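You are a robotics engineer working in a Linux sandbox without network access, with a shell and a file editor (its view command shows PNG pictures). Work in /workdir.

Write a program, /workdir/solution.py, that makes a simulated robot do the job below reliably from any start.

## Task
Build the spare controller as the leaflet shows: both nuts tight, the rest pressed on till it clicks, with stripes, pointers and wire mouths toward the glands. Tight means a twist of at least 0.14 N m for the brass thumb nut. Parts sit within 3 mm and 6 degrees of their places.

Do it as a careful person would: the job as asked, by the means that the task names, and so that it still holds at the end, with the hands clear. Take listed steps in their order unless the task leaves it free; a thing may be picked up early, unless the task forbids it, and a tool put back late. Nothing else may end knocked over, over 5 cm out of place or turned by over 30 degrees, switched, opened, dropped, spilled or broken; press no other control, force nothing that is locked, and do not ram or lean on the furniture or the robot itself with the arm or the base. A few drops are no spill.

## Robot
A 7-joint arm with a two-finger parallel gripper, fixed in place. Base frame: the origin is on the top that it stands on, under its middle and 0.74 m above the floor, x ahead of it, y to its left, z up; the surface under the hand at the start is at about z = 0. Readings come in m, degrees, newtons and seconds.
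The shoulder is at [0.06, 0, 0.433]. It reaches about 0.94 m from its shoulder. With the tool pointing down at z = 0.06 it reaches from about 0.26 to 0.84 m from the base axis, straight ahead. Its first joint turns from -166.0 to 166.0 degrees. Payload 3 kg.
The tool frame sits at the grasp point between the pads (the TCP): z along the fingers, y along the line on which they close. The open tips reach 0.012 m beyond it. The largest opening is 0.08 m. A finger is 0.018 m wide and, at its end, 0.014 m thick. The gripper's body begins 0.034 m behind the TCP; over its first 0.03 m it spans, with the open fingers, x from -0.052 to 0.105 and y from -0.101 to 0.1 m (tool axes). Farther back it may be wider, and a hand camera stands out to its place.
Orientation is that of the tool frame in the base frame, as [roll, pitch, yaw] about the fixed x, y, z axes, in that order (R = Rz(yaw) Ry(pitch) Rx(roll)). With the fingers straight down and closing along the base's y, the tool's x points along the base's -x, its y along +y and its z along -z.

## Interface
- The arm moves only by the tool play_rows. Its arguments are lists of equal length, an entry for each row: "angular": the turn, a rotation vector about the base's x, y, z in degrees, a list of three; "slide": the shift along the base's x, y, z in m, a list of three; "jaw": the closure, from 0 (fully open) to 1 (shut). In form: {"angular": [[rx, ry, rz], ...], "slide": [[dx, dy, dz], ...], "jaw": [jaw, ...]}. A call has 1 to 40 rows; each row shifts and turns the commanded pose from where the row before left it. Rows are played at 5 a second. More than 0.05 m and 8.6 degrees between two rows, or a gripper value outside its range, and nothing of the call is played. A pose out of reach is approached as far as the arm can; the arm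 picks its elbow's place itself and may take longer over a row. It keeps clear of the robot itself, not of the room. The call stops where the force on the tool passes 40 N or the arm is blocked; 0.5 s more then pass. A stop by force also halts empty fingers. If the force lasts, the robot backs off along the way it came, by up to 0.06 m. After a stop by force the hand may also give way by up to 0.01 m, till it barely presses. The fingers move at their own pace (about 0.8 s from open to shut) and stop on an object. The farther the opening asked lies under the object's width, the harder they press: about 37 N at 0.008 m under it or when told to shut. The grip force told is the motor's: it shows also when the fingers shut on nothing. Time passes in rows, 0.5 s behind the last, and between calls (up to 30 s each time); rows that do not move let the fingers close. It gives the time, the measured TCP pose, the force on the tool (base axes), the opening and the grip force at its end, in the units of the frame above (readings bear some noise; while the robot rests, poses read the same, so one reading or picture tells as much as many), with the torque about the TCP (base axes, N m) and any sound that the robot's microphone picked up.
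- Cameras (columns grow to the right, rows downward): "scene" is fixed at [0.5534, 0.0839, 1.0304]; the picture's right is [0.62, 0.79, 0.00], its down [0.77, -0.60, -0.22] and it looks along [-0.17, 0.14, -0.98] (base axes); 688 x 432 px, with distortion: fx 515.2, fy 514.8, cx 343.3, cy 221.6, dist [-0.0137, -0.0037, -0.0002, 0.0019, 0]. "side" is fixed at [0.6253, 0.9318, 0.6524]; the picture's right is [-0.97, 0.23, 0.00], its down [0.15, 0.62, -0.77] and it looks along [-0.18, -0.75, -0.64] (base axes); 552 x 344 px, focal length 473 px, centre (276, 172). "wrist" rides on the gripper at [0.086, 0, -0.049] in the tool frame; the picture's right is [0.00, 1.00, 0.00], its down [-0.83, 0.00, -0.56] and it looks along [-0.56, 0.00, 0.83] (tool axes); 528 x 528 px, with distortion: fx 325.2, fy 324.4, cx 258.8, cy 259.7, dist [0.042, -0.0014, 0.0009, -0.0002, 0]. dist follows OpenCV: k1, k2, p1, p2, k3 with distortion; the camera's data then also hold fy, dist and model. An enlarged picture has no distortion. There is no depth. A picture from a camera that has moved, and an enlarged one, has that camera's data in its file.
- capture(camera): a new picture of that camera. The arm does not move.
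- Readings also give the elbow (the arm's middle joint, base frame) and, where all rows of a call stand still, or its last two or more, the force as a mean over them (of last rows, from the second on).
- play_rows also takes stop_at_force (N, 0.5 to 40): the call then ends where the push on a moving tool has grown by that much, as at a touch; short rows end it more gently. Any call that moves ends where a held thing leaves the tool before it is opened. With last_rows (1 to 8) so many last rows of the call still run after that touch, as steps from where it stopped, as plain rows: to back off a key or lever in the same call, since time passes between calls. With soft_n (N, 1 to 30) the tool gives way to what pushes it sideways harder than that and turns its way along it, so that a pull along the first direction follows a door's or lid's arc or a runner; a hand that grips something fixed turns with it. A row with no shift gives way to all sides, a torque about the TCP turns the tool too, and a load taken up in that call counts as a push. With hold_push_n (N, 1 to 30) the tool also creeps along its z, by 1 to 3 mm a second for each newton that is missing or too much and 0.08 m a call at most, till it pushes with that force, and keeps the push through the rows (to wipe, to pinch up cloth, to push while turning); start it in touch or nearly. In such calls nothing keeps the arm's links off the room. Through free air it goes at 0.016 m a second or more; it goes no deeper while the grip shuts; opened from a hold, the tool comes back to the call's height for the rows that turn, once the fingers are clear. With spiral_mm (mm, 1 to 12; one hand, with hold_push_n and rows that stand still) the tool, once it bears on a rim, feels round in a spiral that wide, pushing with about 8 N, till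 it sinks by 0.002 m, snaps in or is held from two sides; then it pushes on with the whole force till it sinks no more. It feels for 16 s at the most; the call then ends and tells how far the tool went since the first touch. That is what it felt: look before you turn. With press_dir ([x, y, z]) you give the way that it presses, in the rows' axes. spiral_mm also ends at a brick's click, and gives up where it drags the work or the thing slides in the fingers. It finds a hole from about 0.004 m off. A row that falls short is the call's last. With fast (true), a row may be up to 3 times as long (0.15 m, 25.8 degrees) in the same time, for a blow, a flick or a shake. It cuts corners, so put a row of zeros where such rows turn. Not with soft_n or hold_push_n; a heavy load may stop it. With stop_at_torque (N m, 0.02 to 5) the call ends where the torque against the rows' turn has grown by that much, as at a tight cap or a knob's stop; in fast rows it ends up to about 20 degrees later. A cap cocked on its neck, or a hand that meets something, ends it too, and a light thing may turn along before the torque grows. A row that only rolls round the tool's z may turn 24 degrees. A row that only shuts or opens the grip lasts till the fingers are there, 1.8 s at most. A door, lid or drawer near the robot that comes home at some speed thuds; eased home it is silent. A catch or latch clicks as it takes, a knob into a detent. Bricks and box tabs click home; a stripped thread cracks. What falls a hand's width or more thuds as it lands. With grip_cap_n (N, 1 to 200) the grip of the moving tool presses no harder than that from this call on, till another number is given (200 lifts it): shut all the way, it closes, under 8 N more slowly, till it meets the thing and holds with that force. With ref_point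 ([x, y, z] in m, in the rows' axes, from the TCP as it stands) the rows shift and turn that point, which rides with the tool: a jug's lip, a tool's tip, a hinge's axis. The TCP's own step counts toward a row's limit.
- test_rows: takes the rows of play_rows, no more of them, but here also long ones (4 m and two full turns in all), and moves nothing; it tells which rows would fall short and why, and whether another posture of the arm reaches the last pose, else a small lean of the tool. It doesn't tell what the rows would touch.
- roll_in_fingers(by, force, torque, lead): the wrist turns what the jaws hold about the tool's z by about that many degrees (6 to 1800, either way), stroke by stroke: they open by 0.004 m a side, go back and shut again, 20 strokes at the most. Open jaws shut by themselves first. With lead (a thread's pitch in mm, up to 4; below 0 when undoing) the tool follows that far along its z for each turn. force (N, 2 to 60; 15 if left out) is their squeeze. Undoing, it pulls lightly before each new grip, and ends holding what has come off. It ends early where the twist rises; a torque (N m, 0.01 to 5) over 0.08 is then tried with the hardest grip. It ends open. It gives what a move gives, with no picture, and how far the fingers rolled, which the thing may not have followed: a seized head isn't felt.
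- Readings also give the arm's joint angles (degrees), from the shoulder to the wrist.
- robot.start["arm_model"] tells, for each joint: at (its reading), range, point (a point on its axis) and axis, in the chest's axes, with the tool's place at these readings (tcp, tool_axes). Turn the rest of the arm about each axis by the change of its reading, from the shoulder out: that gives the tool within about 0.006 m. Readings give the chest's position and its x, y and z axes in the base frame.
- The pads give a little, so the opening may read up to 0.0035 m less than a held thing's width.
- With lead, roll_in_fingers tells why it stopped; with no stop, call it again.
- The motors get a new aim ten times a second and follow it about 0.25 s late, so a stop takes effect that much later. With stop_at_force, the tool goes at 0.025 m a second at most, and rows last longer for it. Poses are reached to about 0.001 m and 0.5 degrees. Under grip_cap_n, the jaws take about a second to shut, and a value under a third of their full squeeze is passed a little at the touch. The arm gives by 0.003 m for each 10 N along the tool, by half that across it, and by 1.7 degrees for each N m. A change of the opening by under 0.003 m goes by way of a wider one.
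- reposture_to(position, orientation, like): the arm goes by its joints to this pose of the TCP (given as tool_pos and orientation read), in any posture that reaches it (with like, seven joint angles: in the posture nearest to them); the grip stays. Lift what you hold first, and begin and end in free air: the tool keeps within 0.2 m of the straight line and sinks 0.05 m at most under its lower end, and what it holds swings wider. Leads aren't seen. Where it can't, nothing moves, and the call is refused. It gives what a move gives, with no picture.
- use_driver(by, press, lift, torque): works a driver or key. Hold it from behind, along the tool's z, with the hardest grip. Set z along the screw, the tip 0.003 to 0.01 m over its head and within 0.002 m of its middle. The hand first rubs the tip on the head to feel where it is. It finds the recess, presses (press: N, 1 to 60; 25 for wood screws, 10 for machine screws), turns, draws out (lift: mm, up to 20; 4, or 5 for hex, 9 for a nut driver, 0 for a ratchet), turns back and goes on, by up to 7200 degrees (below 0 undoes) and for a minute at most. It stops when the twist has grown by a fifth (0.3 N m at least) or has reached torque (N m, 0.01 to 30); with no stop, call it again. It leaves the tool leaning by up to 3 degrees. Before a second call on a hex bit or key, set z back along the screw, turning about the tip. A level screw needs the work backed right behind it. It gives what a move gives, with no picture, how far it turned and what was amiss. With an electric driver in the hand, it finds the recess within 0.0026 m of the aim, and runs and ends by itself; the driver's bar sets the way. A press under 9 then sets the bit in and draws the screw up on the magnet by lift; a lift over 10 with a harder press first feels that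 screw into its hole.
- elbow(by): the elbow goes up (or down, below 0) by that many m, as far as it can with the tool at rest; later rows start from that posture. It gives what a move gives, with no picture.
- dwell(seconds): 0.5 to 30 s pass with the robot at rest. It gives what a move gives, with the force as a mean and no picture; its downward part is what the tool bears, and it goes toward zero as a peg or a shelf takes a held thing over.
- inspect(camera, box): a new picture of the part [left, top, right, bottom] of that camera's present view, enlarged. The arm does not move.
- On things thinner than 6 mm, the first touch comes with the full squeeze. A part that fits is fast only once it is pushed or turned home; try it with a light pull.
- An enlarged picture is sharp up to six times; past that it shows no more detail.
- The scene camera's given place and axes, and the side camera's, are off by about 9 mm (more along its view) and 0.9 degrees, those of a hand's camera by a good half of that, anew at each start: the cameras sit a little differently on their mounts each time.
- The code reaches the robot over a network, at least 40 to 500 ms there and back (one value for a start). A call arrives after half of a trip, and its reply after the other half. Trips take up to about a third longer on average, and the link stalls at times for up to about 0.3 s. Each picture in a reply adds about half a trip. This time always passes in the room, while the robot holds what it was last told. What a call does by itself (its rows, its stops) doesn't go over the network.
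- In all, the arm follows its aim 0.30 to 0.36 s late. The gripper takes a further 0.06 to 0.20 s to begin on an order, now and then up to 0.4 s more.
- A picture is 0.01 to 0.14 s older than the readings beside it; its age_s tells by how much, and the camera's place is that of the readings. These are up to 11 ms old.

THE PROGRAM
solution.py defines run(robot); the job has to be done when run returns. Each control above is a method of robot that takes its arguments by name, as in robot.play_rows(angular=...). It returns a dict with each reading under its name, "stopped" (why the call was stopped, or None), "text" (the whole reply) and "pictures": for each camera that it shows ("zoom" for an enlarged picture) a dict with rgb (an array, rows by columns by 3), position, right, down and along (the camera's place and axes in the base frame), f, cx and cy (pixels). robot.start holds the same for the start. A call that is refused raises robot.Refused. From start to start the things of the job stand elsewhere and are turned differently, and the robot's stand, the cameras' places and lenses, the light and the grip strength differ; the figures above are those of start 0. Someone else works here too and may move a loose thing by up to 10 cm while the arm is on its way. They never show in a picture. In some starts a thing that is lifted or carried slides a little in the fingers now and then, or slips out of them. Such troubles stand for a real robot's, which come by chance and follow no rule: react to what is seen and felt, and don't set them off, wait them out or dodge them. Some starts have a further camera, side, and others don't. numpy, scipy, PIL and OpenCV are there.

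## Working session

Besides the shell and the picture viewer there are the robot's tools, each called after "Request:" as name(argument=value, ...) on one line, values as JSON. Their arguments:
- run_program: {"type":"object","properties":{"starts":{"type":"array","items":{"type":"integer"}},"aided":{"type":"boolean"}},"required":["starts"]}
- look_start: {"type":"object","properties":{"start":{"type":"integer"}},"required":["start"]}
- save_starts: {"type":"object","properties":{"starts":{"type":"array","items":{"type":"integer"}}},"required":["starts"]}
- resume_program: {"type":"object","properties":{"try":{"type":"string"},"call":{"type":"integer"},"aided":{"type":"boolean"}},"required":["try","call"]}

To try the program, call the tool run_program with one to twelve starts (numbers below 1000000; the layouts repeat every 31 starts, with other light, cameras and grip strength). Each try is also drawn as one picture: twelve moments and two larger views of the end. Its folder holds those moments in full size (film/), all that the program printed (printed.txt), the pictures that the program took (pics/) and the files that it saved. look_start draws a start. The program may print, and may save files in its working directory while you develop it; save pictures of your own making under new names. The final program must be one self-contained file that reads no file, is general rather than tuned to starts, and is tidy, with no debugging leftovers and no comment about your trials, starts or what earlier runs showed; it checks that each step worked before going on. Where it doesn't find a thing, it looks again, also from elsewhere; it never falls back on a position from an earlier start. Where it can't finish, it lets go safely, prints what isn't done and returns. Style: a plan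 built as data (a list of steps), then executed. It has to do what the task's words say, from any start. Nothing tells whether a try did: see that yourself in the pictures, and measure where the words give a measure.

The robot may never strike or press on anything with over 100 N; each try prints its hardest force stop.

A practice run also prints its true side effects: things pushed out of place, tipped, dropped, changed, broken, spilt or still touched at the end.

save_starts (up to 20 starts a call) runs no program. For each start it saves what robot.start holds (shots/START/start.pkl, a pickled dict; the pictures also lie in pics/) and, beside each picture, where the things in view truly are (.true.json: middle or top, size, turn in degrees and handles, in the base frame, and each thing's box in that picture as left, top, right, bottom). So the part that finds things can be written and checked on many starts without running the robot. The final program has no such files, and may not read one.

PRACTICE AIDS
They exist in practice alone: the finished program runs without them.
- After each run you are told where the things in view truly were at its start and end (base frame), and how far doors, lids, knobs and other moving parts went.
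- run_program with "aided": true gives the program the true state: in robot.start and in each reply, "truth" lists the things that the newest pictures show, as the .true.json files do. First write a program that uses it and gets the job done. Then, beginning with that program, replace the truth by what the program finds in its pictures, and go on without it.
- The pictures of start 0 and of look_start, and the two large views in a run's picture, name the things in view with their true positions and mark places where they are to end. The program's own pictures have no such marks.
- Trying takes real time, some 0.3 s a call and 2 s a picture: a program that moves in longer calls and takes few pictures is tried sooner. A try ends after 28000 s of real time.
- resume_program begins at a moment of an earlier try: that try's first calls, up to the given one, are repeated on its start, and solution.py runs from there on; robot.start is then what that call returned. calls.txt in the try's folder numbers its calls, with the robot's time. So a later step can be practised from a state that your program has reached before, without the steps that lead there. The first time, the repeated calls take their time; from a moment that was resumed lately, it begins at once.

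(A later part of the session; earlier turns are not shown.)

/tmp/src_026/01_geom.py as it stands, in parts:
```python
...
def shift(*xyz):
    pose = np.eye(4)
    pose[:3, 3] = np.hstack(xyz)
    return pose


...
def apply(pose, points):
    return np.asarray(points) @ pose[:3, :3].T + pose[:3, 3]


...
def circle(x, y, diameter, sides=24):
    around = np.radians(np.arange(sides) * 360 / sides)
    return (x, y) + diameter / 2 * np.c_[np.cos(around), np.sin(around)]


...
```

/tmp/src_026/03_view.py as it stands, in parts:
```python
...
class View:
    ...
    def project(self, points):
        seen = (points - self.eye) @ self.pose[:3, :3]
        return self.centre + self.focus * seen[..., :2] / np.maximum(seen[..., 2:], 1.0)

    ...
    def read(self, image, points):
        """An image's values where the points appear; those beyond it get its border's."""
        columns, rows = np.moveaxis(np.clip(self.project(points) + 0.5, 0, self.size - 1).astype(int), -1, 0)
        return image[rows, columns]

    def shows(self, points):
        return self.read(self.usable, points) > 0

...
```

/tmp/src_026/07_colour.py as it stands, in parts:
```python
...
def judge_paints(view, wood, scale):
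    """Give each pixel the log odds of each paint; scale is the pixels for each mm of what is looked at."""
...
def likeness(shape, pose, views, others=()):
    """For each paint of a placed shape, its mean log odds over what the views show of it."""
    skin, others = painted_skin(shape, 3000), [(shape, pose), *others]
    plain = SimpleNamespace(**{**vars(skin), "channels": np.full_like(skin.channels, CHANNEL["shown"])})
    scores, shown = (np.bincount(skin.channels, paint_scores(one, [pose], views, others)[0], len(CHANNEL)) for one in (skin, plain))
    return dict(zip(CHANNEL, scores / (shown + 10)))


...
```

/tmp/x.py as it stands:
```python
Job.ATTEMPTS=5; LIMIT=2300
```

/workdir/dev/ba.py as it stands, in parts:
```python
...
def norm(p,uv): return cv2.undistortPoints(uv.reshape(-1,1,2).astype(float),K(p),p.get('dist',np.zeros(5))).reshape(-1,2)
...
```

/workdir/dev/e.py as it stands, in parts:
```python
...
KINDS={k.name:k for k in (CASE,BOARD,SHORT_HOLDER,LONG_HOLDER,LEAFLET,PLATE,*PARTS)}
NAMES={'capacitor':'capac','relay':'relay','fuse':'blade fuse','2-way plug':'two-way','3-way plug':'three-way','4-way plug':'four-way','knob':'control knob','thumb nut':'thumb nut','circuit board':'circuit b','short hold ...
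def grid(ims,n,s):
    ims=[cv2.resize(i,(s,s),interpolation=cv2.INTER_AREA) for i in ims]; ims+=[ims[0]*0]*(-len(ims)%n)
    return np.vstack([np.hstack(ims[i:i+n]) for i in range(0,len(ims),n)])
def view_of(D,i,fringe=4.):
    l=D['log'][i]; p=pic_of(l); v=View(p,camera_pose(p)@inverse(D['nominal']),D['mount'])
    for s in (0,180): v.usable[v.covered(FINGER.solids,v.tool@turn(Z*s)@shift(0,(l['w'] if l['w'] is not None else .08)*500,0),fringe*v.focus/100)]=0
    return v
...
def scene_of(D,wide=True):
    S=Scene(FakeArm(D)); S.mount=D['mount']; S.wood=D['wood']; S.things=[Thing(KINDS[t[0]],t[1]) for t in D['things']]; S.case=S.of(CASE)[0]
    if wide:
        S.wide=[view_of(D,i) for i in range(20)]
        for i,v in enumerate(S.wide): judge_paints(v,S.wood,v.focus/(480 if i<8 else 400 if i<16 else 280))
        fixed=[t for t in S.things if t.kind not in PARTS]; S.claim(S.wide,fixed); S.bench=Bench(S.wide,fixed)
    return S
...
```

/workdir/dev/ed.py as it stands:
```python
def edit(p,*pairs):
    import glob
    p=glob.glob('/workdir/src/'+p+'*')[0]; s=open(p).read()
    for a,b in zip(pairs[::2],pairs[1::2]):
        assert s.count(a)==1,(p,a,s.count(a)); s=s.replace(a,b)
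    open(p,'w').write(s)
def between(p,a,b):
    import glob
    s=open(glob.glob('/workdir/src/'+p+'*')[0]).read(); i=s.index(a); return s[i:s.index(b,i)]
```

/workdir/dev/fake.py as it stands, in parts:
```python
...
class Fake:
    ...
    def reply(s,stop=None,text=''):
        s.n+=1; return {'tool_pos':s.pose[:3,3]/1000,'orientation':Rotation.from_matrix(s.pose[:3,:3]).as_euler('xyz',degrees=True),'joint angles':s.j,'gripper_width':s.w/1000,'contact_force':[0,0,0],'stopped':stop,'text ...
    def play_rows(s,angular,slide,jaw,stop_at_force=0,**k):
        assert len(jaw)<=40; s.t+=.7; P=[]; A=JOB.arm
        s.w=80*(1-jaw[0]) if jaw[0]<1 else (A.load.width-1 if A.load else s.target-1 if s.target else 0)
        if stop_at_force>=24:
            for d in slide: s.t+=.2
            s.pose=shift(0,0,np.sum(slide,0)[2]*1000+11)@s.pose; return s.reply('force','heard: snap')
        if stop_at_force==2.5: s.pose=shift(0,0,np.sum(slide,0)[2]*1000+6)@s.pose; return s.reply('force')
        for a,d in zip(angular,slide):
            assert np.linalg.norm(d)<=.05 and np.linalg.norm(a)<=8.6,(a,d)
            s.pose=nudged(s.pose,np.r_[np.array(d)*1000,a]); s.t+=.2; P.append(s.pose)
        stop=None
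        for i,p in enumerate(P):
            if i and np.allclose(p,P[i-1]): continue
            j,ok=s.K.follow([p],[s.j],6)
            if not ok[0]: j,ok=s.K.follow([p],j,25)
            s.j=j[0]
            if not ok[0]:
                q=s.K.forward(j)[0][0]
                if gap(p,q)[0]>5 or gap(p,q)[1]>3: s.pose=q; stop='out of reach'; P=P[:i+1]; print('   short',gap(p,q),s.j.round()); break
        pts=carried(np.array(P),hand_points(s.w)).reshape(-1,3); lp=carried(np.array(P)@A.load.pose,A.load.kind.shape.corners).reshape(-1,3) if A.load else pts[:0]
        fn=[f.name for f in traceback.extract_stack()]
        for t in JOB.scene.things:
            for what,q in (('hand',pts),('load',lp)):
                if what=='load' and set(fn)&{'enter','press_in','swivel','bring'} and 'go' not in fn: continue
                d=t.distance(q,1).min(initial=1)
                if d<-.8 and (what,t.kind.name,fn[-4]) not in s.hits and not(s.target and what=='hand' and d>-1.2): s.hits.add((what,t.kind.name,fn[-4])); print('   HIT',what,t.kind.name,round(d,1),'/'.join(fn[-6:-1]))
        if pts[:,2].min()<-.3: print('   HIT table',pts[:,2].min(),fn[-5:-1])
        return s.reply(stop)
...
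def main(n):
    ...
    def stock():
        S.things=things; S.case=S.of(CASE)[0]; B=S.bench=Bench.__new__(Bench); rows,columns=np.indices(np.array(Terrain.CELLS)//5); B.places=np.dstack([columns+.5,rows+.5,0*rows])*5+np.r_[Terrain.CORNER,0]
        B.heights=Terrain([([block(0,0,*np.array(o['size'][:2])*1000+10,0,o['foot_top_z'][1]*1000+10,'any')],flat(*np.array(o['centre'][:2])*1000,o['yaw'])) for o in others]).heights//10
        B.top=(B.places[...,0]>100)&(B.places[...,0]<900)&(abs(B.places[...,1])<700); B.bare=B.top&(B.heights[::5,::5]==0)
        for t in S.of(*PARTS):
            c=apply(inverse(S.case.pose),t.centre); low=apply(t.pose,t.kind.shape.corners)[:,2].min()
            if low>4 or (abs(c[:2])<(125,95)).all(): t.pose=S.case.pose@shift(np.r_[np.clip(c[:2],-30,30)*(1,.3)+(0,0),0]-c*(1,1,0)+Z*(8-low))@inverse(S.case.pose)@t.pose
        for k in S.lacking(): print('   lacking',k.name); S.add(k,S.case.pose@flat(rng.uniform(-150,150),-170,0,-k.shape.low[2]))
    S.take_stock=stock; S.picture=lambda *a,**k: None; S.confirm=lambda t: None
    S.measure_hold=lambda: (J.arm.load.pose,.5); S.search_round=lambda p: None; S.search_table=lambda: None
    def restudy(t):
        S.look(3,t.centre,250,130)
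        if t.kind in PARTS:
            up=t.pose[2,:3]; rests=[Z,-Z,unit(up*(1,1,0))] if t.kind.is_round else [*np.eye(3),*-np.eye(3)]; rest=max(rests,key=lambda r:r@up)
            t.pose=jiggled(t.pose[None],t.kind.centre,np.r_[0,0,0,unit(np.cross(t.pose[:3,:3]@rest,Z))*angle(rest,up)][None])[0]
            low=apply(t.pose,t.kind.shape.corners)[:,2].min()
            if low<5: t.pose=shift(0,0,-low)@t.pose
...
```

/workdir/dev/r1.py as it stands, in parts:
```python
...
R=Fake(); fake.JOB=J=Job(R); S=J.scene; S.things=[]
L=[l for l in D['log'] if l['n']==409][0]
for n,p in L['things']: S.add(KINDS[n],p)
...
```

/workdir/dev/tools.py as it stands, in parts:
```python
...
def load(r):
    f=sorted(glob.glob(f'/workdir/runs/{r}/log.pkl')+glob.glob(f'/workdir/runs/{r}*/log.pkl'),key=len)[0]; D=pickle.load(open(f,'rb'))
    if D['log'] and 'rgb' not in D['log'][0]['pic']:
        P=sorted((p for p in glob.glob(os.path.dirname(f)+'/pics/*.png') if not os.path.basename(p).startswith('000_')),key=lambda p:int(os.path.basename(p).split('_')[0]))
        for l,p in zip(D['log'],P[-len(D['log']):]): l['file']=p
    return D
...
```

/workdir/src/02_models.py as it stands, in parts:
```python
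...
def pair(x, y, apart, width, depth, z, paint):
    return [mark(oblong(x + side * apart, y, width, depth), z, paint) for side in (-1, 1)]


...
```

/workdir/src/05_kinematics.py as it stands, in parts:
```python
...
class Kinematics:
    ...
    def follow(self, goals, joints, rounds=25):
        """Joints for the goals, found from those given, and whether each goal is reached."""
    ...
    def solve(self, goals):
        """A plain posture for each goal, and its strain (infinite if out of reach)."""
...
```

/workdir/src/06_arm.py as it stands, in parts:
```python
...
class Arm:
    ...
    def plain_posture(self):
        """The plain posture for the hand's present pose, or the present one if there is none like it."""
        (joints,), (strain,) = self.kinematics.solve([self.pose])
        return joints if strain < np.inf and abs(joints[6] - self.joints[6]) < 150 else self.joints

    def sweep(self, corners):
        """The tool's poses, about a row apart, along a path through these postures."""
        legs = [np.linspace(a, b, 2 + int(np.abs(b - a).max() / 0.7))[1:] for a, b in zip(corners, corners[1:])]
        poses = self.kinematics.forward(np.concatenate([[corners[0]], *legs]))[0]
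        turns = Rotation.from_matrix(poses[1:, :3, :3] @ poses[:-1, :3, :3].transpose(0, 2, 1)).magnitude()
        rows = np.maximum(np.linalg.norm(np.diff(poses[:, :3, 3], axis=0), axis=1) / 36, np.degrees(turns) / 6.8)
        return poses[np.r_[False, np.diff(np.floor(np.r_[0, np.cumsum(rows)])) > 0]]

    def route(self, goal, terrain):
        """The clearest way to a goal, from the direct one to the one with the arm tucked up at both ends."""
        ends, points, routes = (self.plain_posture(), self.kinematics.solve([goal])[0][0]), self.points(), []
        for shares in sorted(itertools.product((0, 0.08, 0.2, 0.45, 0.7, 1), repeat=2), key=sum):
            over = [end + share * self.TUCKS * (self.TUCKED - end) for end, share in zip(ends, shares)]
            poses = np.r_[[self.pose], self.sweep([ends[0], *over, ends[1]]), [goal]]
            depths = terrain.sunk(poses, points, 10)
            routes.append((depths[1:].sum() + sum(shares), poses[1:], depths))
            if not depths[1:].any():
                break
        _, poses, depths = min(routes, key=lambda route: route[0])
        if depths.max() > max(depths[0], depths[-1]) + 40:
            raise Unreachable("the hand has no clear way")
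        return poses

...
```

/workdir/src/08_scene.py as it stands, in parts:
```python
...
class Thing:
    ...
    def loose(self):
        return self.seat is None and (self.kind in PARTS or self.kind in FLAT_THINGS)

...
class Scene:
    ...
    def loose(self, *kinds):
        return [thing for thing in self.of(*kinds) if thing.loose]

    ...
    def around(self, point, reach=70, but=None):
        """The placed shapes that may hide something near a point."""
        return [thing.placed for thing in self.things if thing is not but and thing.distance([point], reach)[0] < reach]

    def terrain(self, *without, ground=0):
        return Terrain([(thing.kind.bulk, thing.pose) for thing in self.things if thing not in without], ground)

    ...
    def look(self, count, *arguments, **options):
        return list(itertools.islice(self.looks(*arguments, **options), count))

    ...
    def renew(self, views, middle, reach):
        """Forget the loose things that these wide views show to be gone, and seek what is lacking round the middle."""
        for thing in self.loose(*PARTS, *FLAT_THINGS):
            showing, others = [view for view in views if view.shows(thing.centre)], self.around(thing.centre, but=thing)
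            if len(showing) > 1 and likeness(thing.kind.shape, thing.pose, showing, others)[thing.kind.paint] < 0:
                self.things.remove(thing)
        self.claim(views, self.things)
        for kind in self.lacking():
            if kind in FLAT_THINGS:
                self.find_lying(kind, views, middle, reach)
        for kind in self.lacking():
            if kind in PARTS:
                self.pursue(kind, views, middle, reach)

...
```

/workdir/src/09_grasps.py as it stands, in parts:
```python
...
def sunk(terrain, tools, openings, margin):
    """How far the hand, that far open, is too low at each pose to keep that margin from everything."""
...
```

```bash
cd /workdir/dev; sed -i "s/l\['n'\]==409/l['n']==408/; s/^J.arm.pose=J.arm.aim=.*\['tool'\];/J.arm.pose=J.arm.aim=camera_pose(L['pic'])@inverse(D['nominal']);/" r1.py; sed -i "s/'contact_force':\[0,0,0\]/'contact_force':[0,0,0],'ft_torque':[0,0,0]/" fake.py; python3 r1.py 2>&1 | tail -40
```

```text
2.257717311375545 [476.06 -59.99  13.1 ] -117.47289500950986 [ 0. -0. -1.]
[[ -22.    2.    0.  160.   38.   32. -146.]
 [  -8.   31.    0.  146.    0.    2.  -71.]]
(0, 0) [0, 97, 116, 133, 152, 159, 0]
(0, 0.2) [0, 91, 102, 111, 118, 114, 4, 0]
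(0.2, 0.2) [0, 39, 49, 73, 86, 99, 112, 75, 8, 0]
(0, 1) [0, 45, 16, 0, 0, 0, 0, 0, 0, 0, 0, 0, 0, 0, 0]
(1, 1) [0, 41, 4, 0, 0, 0, 0, 0, 0, 0, 0, 0, 0, 0, 0, 0, 0, 0, 0, 0, 0, 0, 11, 0]
7.257717311375426 [476.06 -59.99  13.1 ] -117.47289500950986 [ 0. -0. -1.]
[[ -22.    2.    0.  160.   38.   32. -146.]
 [  -8.   31.    0.  146.    0.    2.  -71.]]
(0, 0) [0, 97, 116, 133, 152, 159, 0]
(0, 0.2) [0, 91, 102, 111, 118, 114, 4, 0]
(0.2, 0.2) [0, 39, 49, 73, 86, 99, 112, 75, 8, 0]
(0, 1) [0, 45, 16, 0, 0, 0, 0, 0, 0, 0, 0, 0, 0, 0, 0]
(1, 1) [0, 41, 4, 0, 0, 0, 0, 0, 0, 0, 0, 0, 0, 0, 0, 0, 0, 0, 0, 0, 0, 0, 11, 0]
8.033807470824648 [482.98 -46.69  21.23] -117.47289500950986 [ 0. -0. -1.]
[[ -22.    2.    0.  160.   38.   32. -146.]
 [  -6.   30.    0.  146.    0.    4.  -69.]]
(0, 0) [0, 97, 113, 130, 147, 11, 0]
(0, 0.2) [0, 90, 100, 107, 102, 0, 0, 0]
(0.2, 0.2) [0, 39, 48, 71, 84, 87, 95, 0, 0, 0]
(0, 1) [0, 45, 5, 0, 0, 0, 0, 0, 0, 0, 0, 0, 0, 0]
(1, 1) [0, 41, 4, 0, 0, 0, 0, 0, 0, 0, 0, 0, 0, 0, 0, 0, 0, 0, 0, 0, 0, 0, 0, 0]
8.92860851641403 [469.56 -72.5   21.11] -117.47289619078241 [-0.12 -0.23 -0.97]
[[ -22.    2.    0.  160.   38.   32. -146.]
 [  -6.   30.   -5.  142.  -43.   18.  -31.]]
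(0, 0) [0, 94, 109, 122, 133, 145, 156, 152, 16]
(0, 0.2) [0, 89, 98, 105, 109, 112, 113, 113, 110, 133, 16]
(0.2, 0.2) [0, 39, 47, 68, 78, 86, 93, 99, 104, 106, 116, 16, 16]
(0, 1) [0, 66, 55, 41, 26, 11, 0, 0, 0, 0, 0, 0, 0, 7, 41, 78, 110, 132, 16]
(1, 1) [0, 41, 4, 0, 0, 0, 0, 0, 0, 0, 0, 0, 0, 0, 0, 0, 0, 0, 0, 0, 0, 0, 0, 0, 26, 61, 98, 132, 16, 16]
```

```bash
cd /workdir/dev; cat > r2.py <<'E'
from e import *
for r in sys.argv[1:]:
    D=load(r); L=D['log']; idx=[i for i,l in enumerate(L) if l['tag']=='recover']
    groups=[[i for _,i in g] for _,g in itertools.groupby(enumerate(idx),lambda p:p[1]-p[0])]
    for g in groups:
        V=[view_of(D,i) for i in g]
        for v in V: judge_paints(v,D['wood'],v.focus/380)
        S=scene_of(D,False); S.things=[Thing(KINDS[n],p) for n,p in L[g[0]]['things']]; out=[]
        for t in S.loose(*PARTS,*FLAT_THINGS):
            sh=[v for v in V if v.shows(t.centre)]
            if len(sh)>1:
                k=likeness(t.kind.shape,t.pose,sh,S.around(t.centre,but=t))[t.kind.paint]
                there=[np.linalg.norm(np.array(x['centre'])*1000-apply(t.pose,t.kind.shape.middle)) for i in g for x in L[i]['truth'] if NAMES[t.kind.name] in x['name']]
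                out.append(f"{t.kind.name[:6]} {k:.2f} d{np.mean([np.linalg.norm(v.eye-t.centre) for v in sh]):.0f} e{min(there,default=-1):.0f}")
                if k<0: print('   ',t.kind.name,t.centre,[L[i]['n'] for i in g],[ (round(likeness(t.kind.shape,t.pose,[v],S.around(t.centre,but=t))[t.kind.paint],2),v.project(t.centre).round()) for v in sh])
        print(r,L[g[0]]['n'],' | '.join(out))
E
python3 r2.py 026_start9{3,4,5,6,7,8,9}
```

```text
026_start93 156 knob 1.57 d417 e0 | relay 1.83 d394 e1 | knob 1.28 d408 e0 | thumb  1.66 d437 e1 | thumb  1.40 d384 e1
026_start93 204 knob 1.45 d383 e0 | knob 0.97 d417 e0 | thumb  0.41 d392 e1 | circui 2.17 d350 e1
026_start93 399 knob 0.46 d603 e0 | relay 1.97 d468 e1 | fuse 1.97 d431 e0 | knob 1.31 d403 e0 | 3-way  2.12 d390 e1 | circui 1.90 d507 e1
026_start94 206 knob 1.29 d504 e1 | knob 0.99 d492 e1 | relay 1.70 d508 e0 | thumb  1.76 d462 e1 | circui 1.99 d376 e1 | thumb  0.03 d384 e1
026_start94 225 knob 1.30 d448 e1 | knob 0.94 d547 e1 | relay 1.71 d524 e0 | fuse 1.91 d493 e1 | 2-way  1.86 d480 e1 | thumb  1.38 d475 e1 | 3-way  1.54 d597 e1 | circui 2.07 d403 e1 | thumb  0.04 d399 e1
026_start94 252 long h 2.26 d415 e1 | short  2.22 d432 e1 | capaci 0.90 d451 e2 | knob 1.09 d607 e1 | knob 1.12 d466 e1 | relay 1.91 d407 e0 | fuse 2.11 d399 e1 | 4-way  2.04 d404 e1 | 2-way  2.06 d383 e1 | 3-way  1.89 d448 e1 | circui 2.10 d397 e1 | thumb  1.09 d479 e1
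026_start95 208 long h 2.18 d474 e1 | short  2.15 d492 e1 | capaci 0.19 d487 e1 | relay 2.17 d404 e1 | 3-way  2.17 d424 e0 | 4-way  2.06 d426 e0 | thumb  1.60 d475 e1 | capaci 1.31 d397 e1
026_start97 218 long h 2.18 d390 e1 | short  2.24 d400 e1 | capaci 0.81 d402 e1 | capaci 0.85 d435 e1 | fuse 2.18 d414 e1 | 4-way  2.13 d400 e1 | 3-way  2.13 d385 e1 | 2-way  1.78 d417 e1 | relay 1.97 d449 e1 | thumb  1.06 d386 e1
    knob [137.09 527.74   8.93] [272, 274, 276] [(np.float64(-1.92), array([288., 363.])), (np.float64(-1.67), array([ 65., 233.]))]
026_start97 272 knob 0.64 d380 e1 | capaci 0.40 d427 e1 | knob -1.76 d523 e1 | 4-way  1.82 d403 e1 | 2-way  1.75 d431 e1 | circui 2.07 d367 e1 | thumb  1.53 d377 e2 | thumb  1.63 d369 e2
    capacitor [325.87 317.31  43.48] [492, 494, 496] [(np.float64(-0.64), array([324., 165.])), (np.float64(-0.55), array([115.,  54.])), (np.float64(-0.33), array([73., 99.]))]
    capacitor [358.01 316.45  43.01] [492, 494, 496] [(np.float64(0.3), array([304., 191.])), (np.float64(-0.52), array([152.,  78.])), (np.float64(-0.91), array([106., 100.]))]
026_start97 492 long h 2.17 d430 e2 | short  2.25 d435 e1 | knob 1.07 d426 e1 | 4-way  2.21 d392 e1 | 3-way  2.10 d444 e1 | 2-way  1.80 d397 e1 | circui 1.97 d363 e1 | thumb  1.64 d364 e2 | thumb  1.82 d380 e2 | capaci -0.50 d356 e1 | capaci -0.43 d352 e2 | relay 1.30 d362 e1
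026_start97 574 long h 2.17 d428 e2 | short  2.22 d470 e1 | knob 1.00 d533 e1 | 4-way  2.16 d445 e1 | 3-way  2.10 d435 e1 | circui 1.96 d400 e1 | thumb  1.68 d390 e2 | thumb  1.52 d480 e2 | capaci 0.51 d408 e1 | capaci 0.41 d401 e2 | relay 1.67 d403 e1 | fuse 1.66 d388 e1
    thumb nut [320.63 369.17  27.44] [385, 387, 389] [(np.float64(-2.16), array([348., 403.])), (np.float64(-0.09), array([ 10., 263.]))]
026_start99 385 long h 2.19 d427 e1 | short  2.20 d458 e1 | thumb  -1.15 d575 e1
    knob [449.93 727.59   9.44] [410, 412, 414] [(np.float64(0.23), array([261., 494.])), (np.float64(-0.61), array([214., 385.]))]
    fuse [219.87 495.97   4.63] [410, 412, 414] [(np.float64(-2.13), array([366., 448.])), (np.float64(0.52), array([291., 360.]))]
    thumb nut [320.63 369.17  27.44] [410, 412, 414] [(np.float64(-2.14), array([329., 427.])), (np.float64(-0.57), array([253., 351.]))]
    thumb nut [370.93 512.83  27.04] [410, 412, 414] [(np.float64(-1.59), array([298., 462.])), (np.float64(0.0), array([234., 370.]))]
026_start99 410 long h 2.11 d551 e-1 | short  2.14 d552 e-1 | knob -0.11 d1086 e1 | knob 0.23 d801 e1 | fuse -1.11 d883 e1 | circui 0.73 d810 e1 | thumb  -1.50 d746 e1 | thumb  -1.22 d876 e1 | capaci 0.27 d837 e1 | capaci 1.76 d807 e1 | relay 1.49 d401 e0
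026_start99 445 long h 2.11 d587 e-1 | short  2.11 d594 e-1 | thumb  0.34 d732 e1 | relay 0.29 d434 e0
```

```bash
cd /workdir/dev; cat > r3.py <<'E'
from e import *
ims=[]
for r,ns,c in (('026_start97',(272,274,276),(137,527.7,9)),('026_start99',(385,),(320.6,369,27)),('026_start99',(410,414),(220,496,4.6))):
    D=load(r)
    for i,l in enumerate(D['log']):
        if l['n'] in ns:
            v=view_of(D,i); im=v.rgb[:,:,::-1].copy(); im[v.usable==0]=im[v.usable==0]//2+np.uint8([0,0,100]); cv2.circle(im,tuple(int(x) for x in v.project(np.array(c))),16,(255,0,255)); ims.append(im)
cv2.imwrite('/tmp/p.png',grid(ims,3,528))
E
python3 r3.py
```

```text
(no output)
```

View /tmp/p.png

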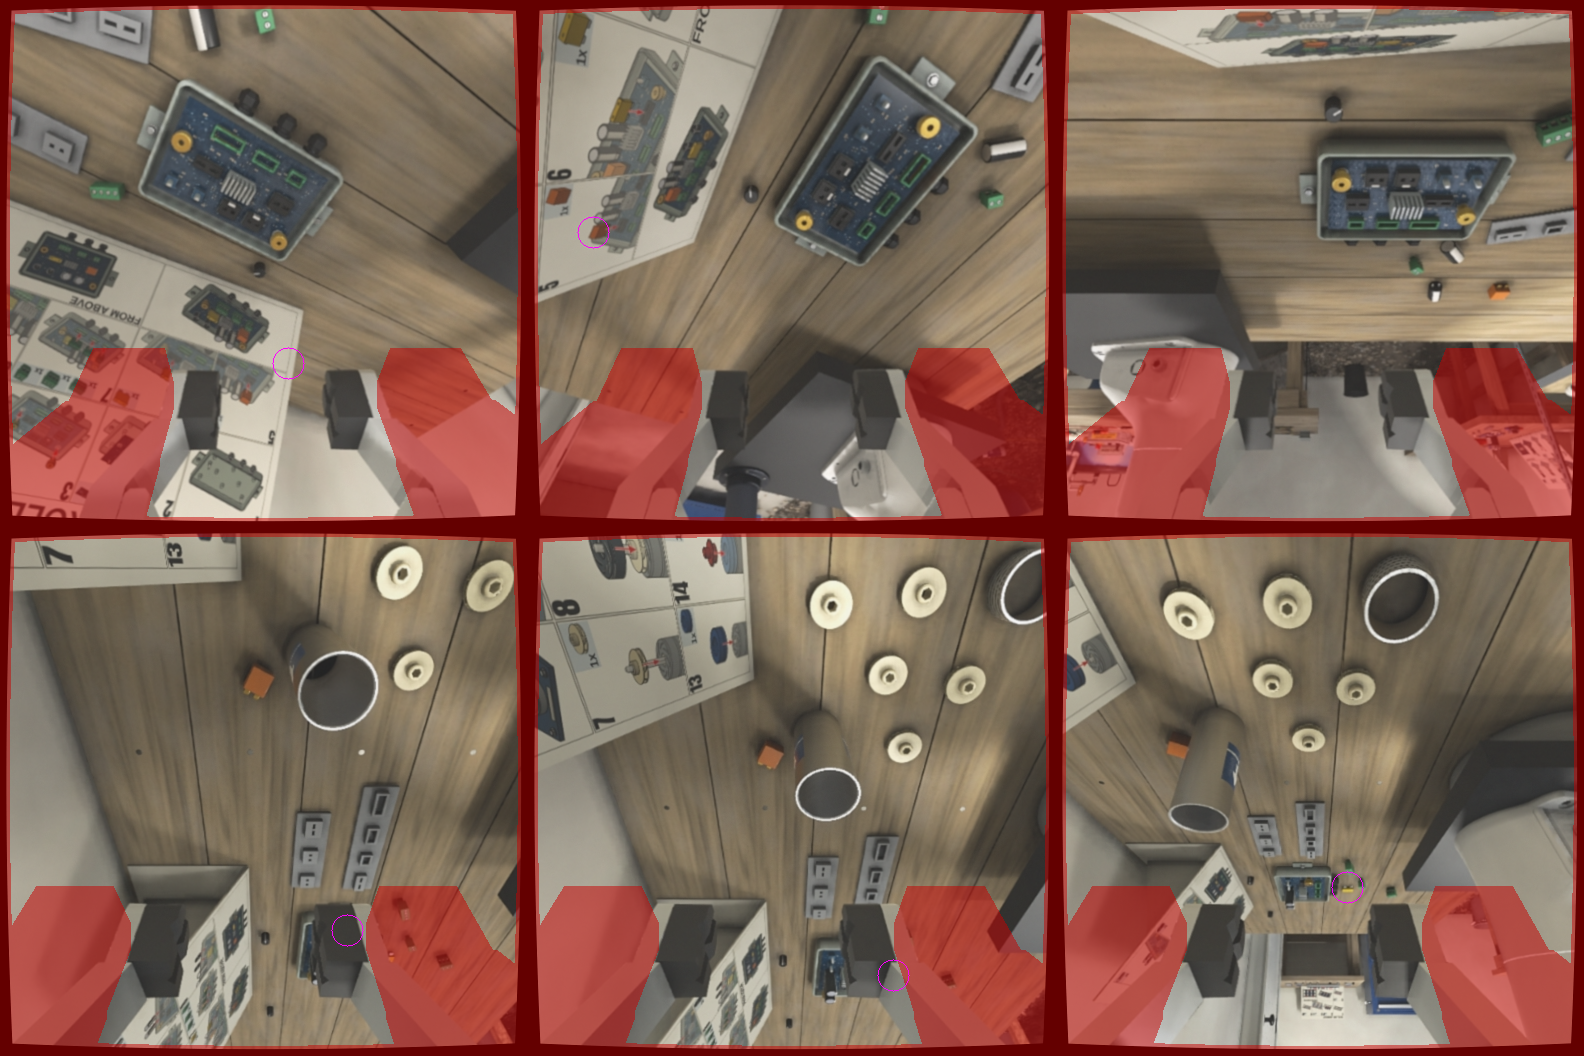

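```bash
cd /workdir/dev; python3 - <<'E'
from ed import *
edit('08','''            showing, others = [view for view in views if view.shows(thing.centre)], self.around(thing.centre, but=thing)
            if len(showing) > 1 and likeness(thing.kind.shape, thing.pose, showing, others)[thing.kind.paint] < 0:
''','''            showing = [view for view in views if view.shows(thing.centre) and np.linalg.norm(view.eye - thing.centre) < 600]
            others = self.around(thing.centre, 300, thing)
            if len(showing) > 1 and likeness(thing.kind.shape, thing.pose, showing, others)[thing.kind.paint] < -0.1:
''')
edit('06',between('06','    def route(self','        _, poses, depths = min(routes'),'''    def route(self, goal, terrain):
        """The clearest way to a goal, from the direct one to those with the hand lifted or the arm tucked up at the ends."""
        ends, points, routes = (self.plain_posture(), self.kinematics.solve([goal])[0][0]), self.points(), []
        lifted = self.kinematics.follow(shift(0, 0, 130) @ [self.pose, goal], ends)[0]
        detours = [[(share, end + share * self.TUCKS * (self.TUCKED - end)) for share in (0, 0.08, 0.2, 0.45, 0.7, 1)] + [(0.5, high)]
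                   for end, high in zip(ends, lifted)]
        for (cost, first), (more, last) in sorted(itertools.product(*detours), key=lambda pair: pair[0][0] + pair[1][0]):
            poses = np.r_[[self.pose], self.sweep([ends[0], first, last, ends[1]]), [goal]]
            depths = terrain.sunk(poses, points, 10)
            routes.append((depths[1:].sum() + cost + more, poses[1:], depths))
            if not depths[1:].any():
                break
''')
s=open('fake.py').read()
s=s.replace("assert np.linalg.norm(d)<=.05 and np.linalg.norm(a)<=8.6,(a,d)","assert np.linalg.norm(d)<=.05 and np.linalg.norm(a)<=(25.8 if k.get('fast') else 8.6),(a,d)")
s=s.replace("        if stop_at_force>=24:","""        if k.get('stop_at_torque'):
            s.rolls+=1; s.w=18; s.t+=1
            if s.rolls%10 in (9,0): return s.reply('torque')
        if stop_at_force>=24:""")
s=s.replace("S.take_stock=stock; S.picture","S.scout=lambda p: S.look(4,p+50*Z,380,slant=17,spin=2); S.take_stock=stock; S.picture")
s=s.replace("                if d<-.8 and (what","                if d<-.8 and 'screw' not in fn and (what")
open('fake.py','w').write(s)
E
export OMP_NUM_THREADS=1; (python3 fake.py 0 11 > /tmp/f1.txt 2>&1 &  python3 fake.py 20 30 > /tmp/f2.txt 2>&1; wait); cat /tmp/f1.txt /tmp/f2.txt
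```

```text
== layout 0
   HIT load short holder -4.4 pick/pick/rise/glide/play
   HIT hand circuit board -0.9 press_in/enter/feel/glide/play
   | 3-way r591 c0 t0 l0 TABLE | relay r558 c0 t0 l90 TABLE | circu r665 c0 t0 l0 | thumb r760 c1 t0 l0 | thumb r529 c1 t0 l0 | capac r404 c3 t3 l90 sw | capac r366 c9 t6 l90 sw HOLDER | capac r465 c0 t0 l0 | relay r528 c2 t0 l90 sw | fuse r351 c8 t0 l89 sw | 2-way r259 c5 t45 l45 sw | 3-way r457 c0 t0 l0 | 4-way r464 c12 t0 l0 TABLE | 4-way r496 c0 t0 l-0 | knob r674 c0 t0 l0 | knob r538 c0 t0 l0
   done sim 947 calls 371 cpu 57 305 MB
== layout 11
   lacking long holder
   lacking short holder
   HIT load capacitor -6.0 pick/pick/rise/glide/play
   HIT load 2-way plug -2.7 pick/pick/rise/glide/play
   HIT load long holder -3.6 pick/pick/rise/glide/play
   HIT load short holder -4.4 pick/pick/rise/glide/play
   short (np.float64(5.770731567067054), np.float64(0.7829993916845736)) [37. 95.  0. 15. -0. 71. 86.]
   short (np.float64(8.813343436036492), np.float64(1.2484639260258212)) [37. 94.  0.  9. -2. 80. 80.]
   HIT hand circuit board -0.9 press_in/enter/feel/glide/play
   | 3-way r428 c2 t0 l0 TABLE | capac r420 c1 t0 l90 TABLE | 2-way r412 c0 t0 l0 TABLE | circu r301 c5 t15 l-15 | thumb r518 c1 t0 l0 | thumb r481 c1 t0 l0 | capac r498 c2 t0 l90 sw | capac r831 c12 t15 l105 TABLE | capac r568 c8 t0 l90 sw HOLDER | capac r346 c1 t0 l0 | relay r826 c3 t0 l90 sw | fuse r647 c7 t0 l89 sw | 2-way r601 c1 t0 l0 | 3-way r555 c0 t0 l0 | 4-way r739 c4 t15 l15 sw | knob r474 c0 t0 l0 | knob r402 c0 t0 l0
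   done sim 1044 calls 404 cpu 73 317 MB
== layout 20
   HIT load case -1.0 pick/pick/rise/glide/play
   HIT load short holder -4.4 pick/pick/rise/glide/play
   HIT hand circuit board -0.9 press_in/enter/feel/glide/play
   short (np.float64(5.54229090462698), np.float64(0.8668087898543214)) [  7.  41.  -6. 164. -10. -25.   5.]
both knobs: knobwasn't caught by the fingers
   short (np.float64(5.3748740364898016), np.float64(0.8421374221047102)) [  6.  41.  -6. 164. -10. -25. -15.]
both knobs: knobwasn't caught by the fingers
   | capac r471 c7 t0 l90 ROUGH TABLE | relay r469 c1 t0 l90 TABLE | circu r454 c0 t0 l0 | thumb r449 c1 t0 l0 | thumb r443 c1 t0 l0 | capac r766 c2 t4 l90 sw | capac r547 c7 t2 l90 sw HOLDER | capac r680 c0 t0 l-0 | relay r460 c2 t0 l90 sw | fuse r246 c23 t30 l30 ROUGH TABLE | fuse r473 c7 t0 l90 sw | 2-way r483 c0 t0 l0 | 3-way r593 c0 t0 l0 | 4-way r810 c0 t0 l0 | knob r331 c2 t0 l0 | knob r331 c3 t0 l0
   LEFT both knobs sim 897 calls 346 cpu 57 305 MB
== layout 30
   lacking long holder
   lacking short holder
   HIT load relay -7.9 pick/pick/rise/glide/play
   HIT load fuse -3.6 pick/pick/rise/glide/play
   HIT load long holder -4.0 pick/pick/rise/glide/play
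   HIT load short holder -2.3 pick/pick/rise/glide/play
   HIT hand circuit board -0.9 press_in/enter/feel/glide/play
   | knob r438 c0 t0 l0 TABLE | 2-way r472 c1 t0 l0 TABLE | relay r481 c2 t0 l90 TABLE | fuse r477 c1 t0 l-87 TABLE | circu r353 c1 t0 l0 | thumb r598 c1 t0 l0 | thumb r544 c1 t0 l0 | capac r694 c2 t3 l90 sw | capac r565 c6 t14 l90 sw | relay r524 c2 t0 l90 sw | fuse r423 c7 t0 l90 sw | 2-way r488 c0 t0 l0 | 3-way r623 c0 t0 l0 | 4-way r745 c0 t0 l0 | knob r632 c0 t0 l-0 | knob r236 c18 t45 l45 TABLE | knob r519 c0 t0 l0
   done sim 992 calls 385 cpu 74 347 MB
```

```bash
cd /workdir; echo "Job.ATTEMPTS=6; LIMIT=2800" > /tmp/x.py; ./mk dev/hook.py /tmp/x.py; rm -rf /tmp/src_030; cp -r src /tmp/src_030
```

```text
(no output)
```

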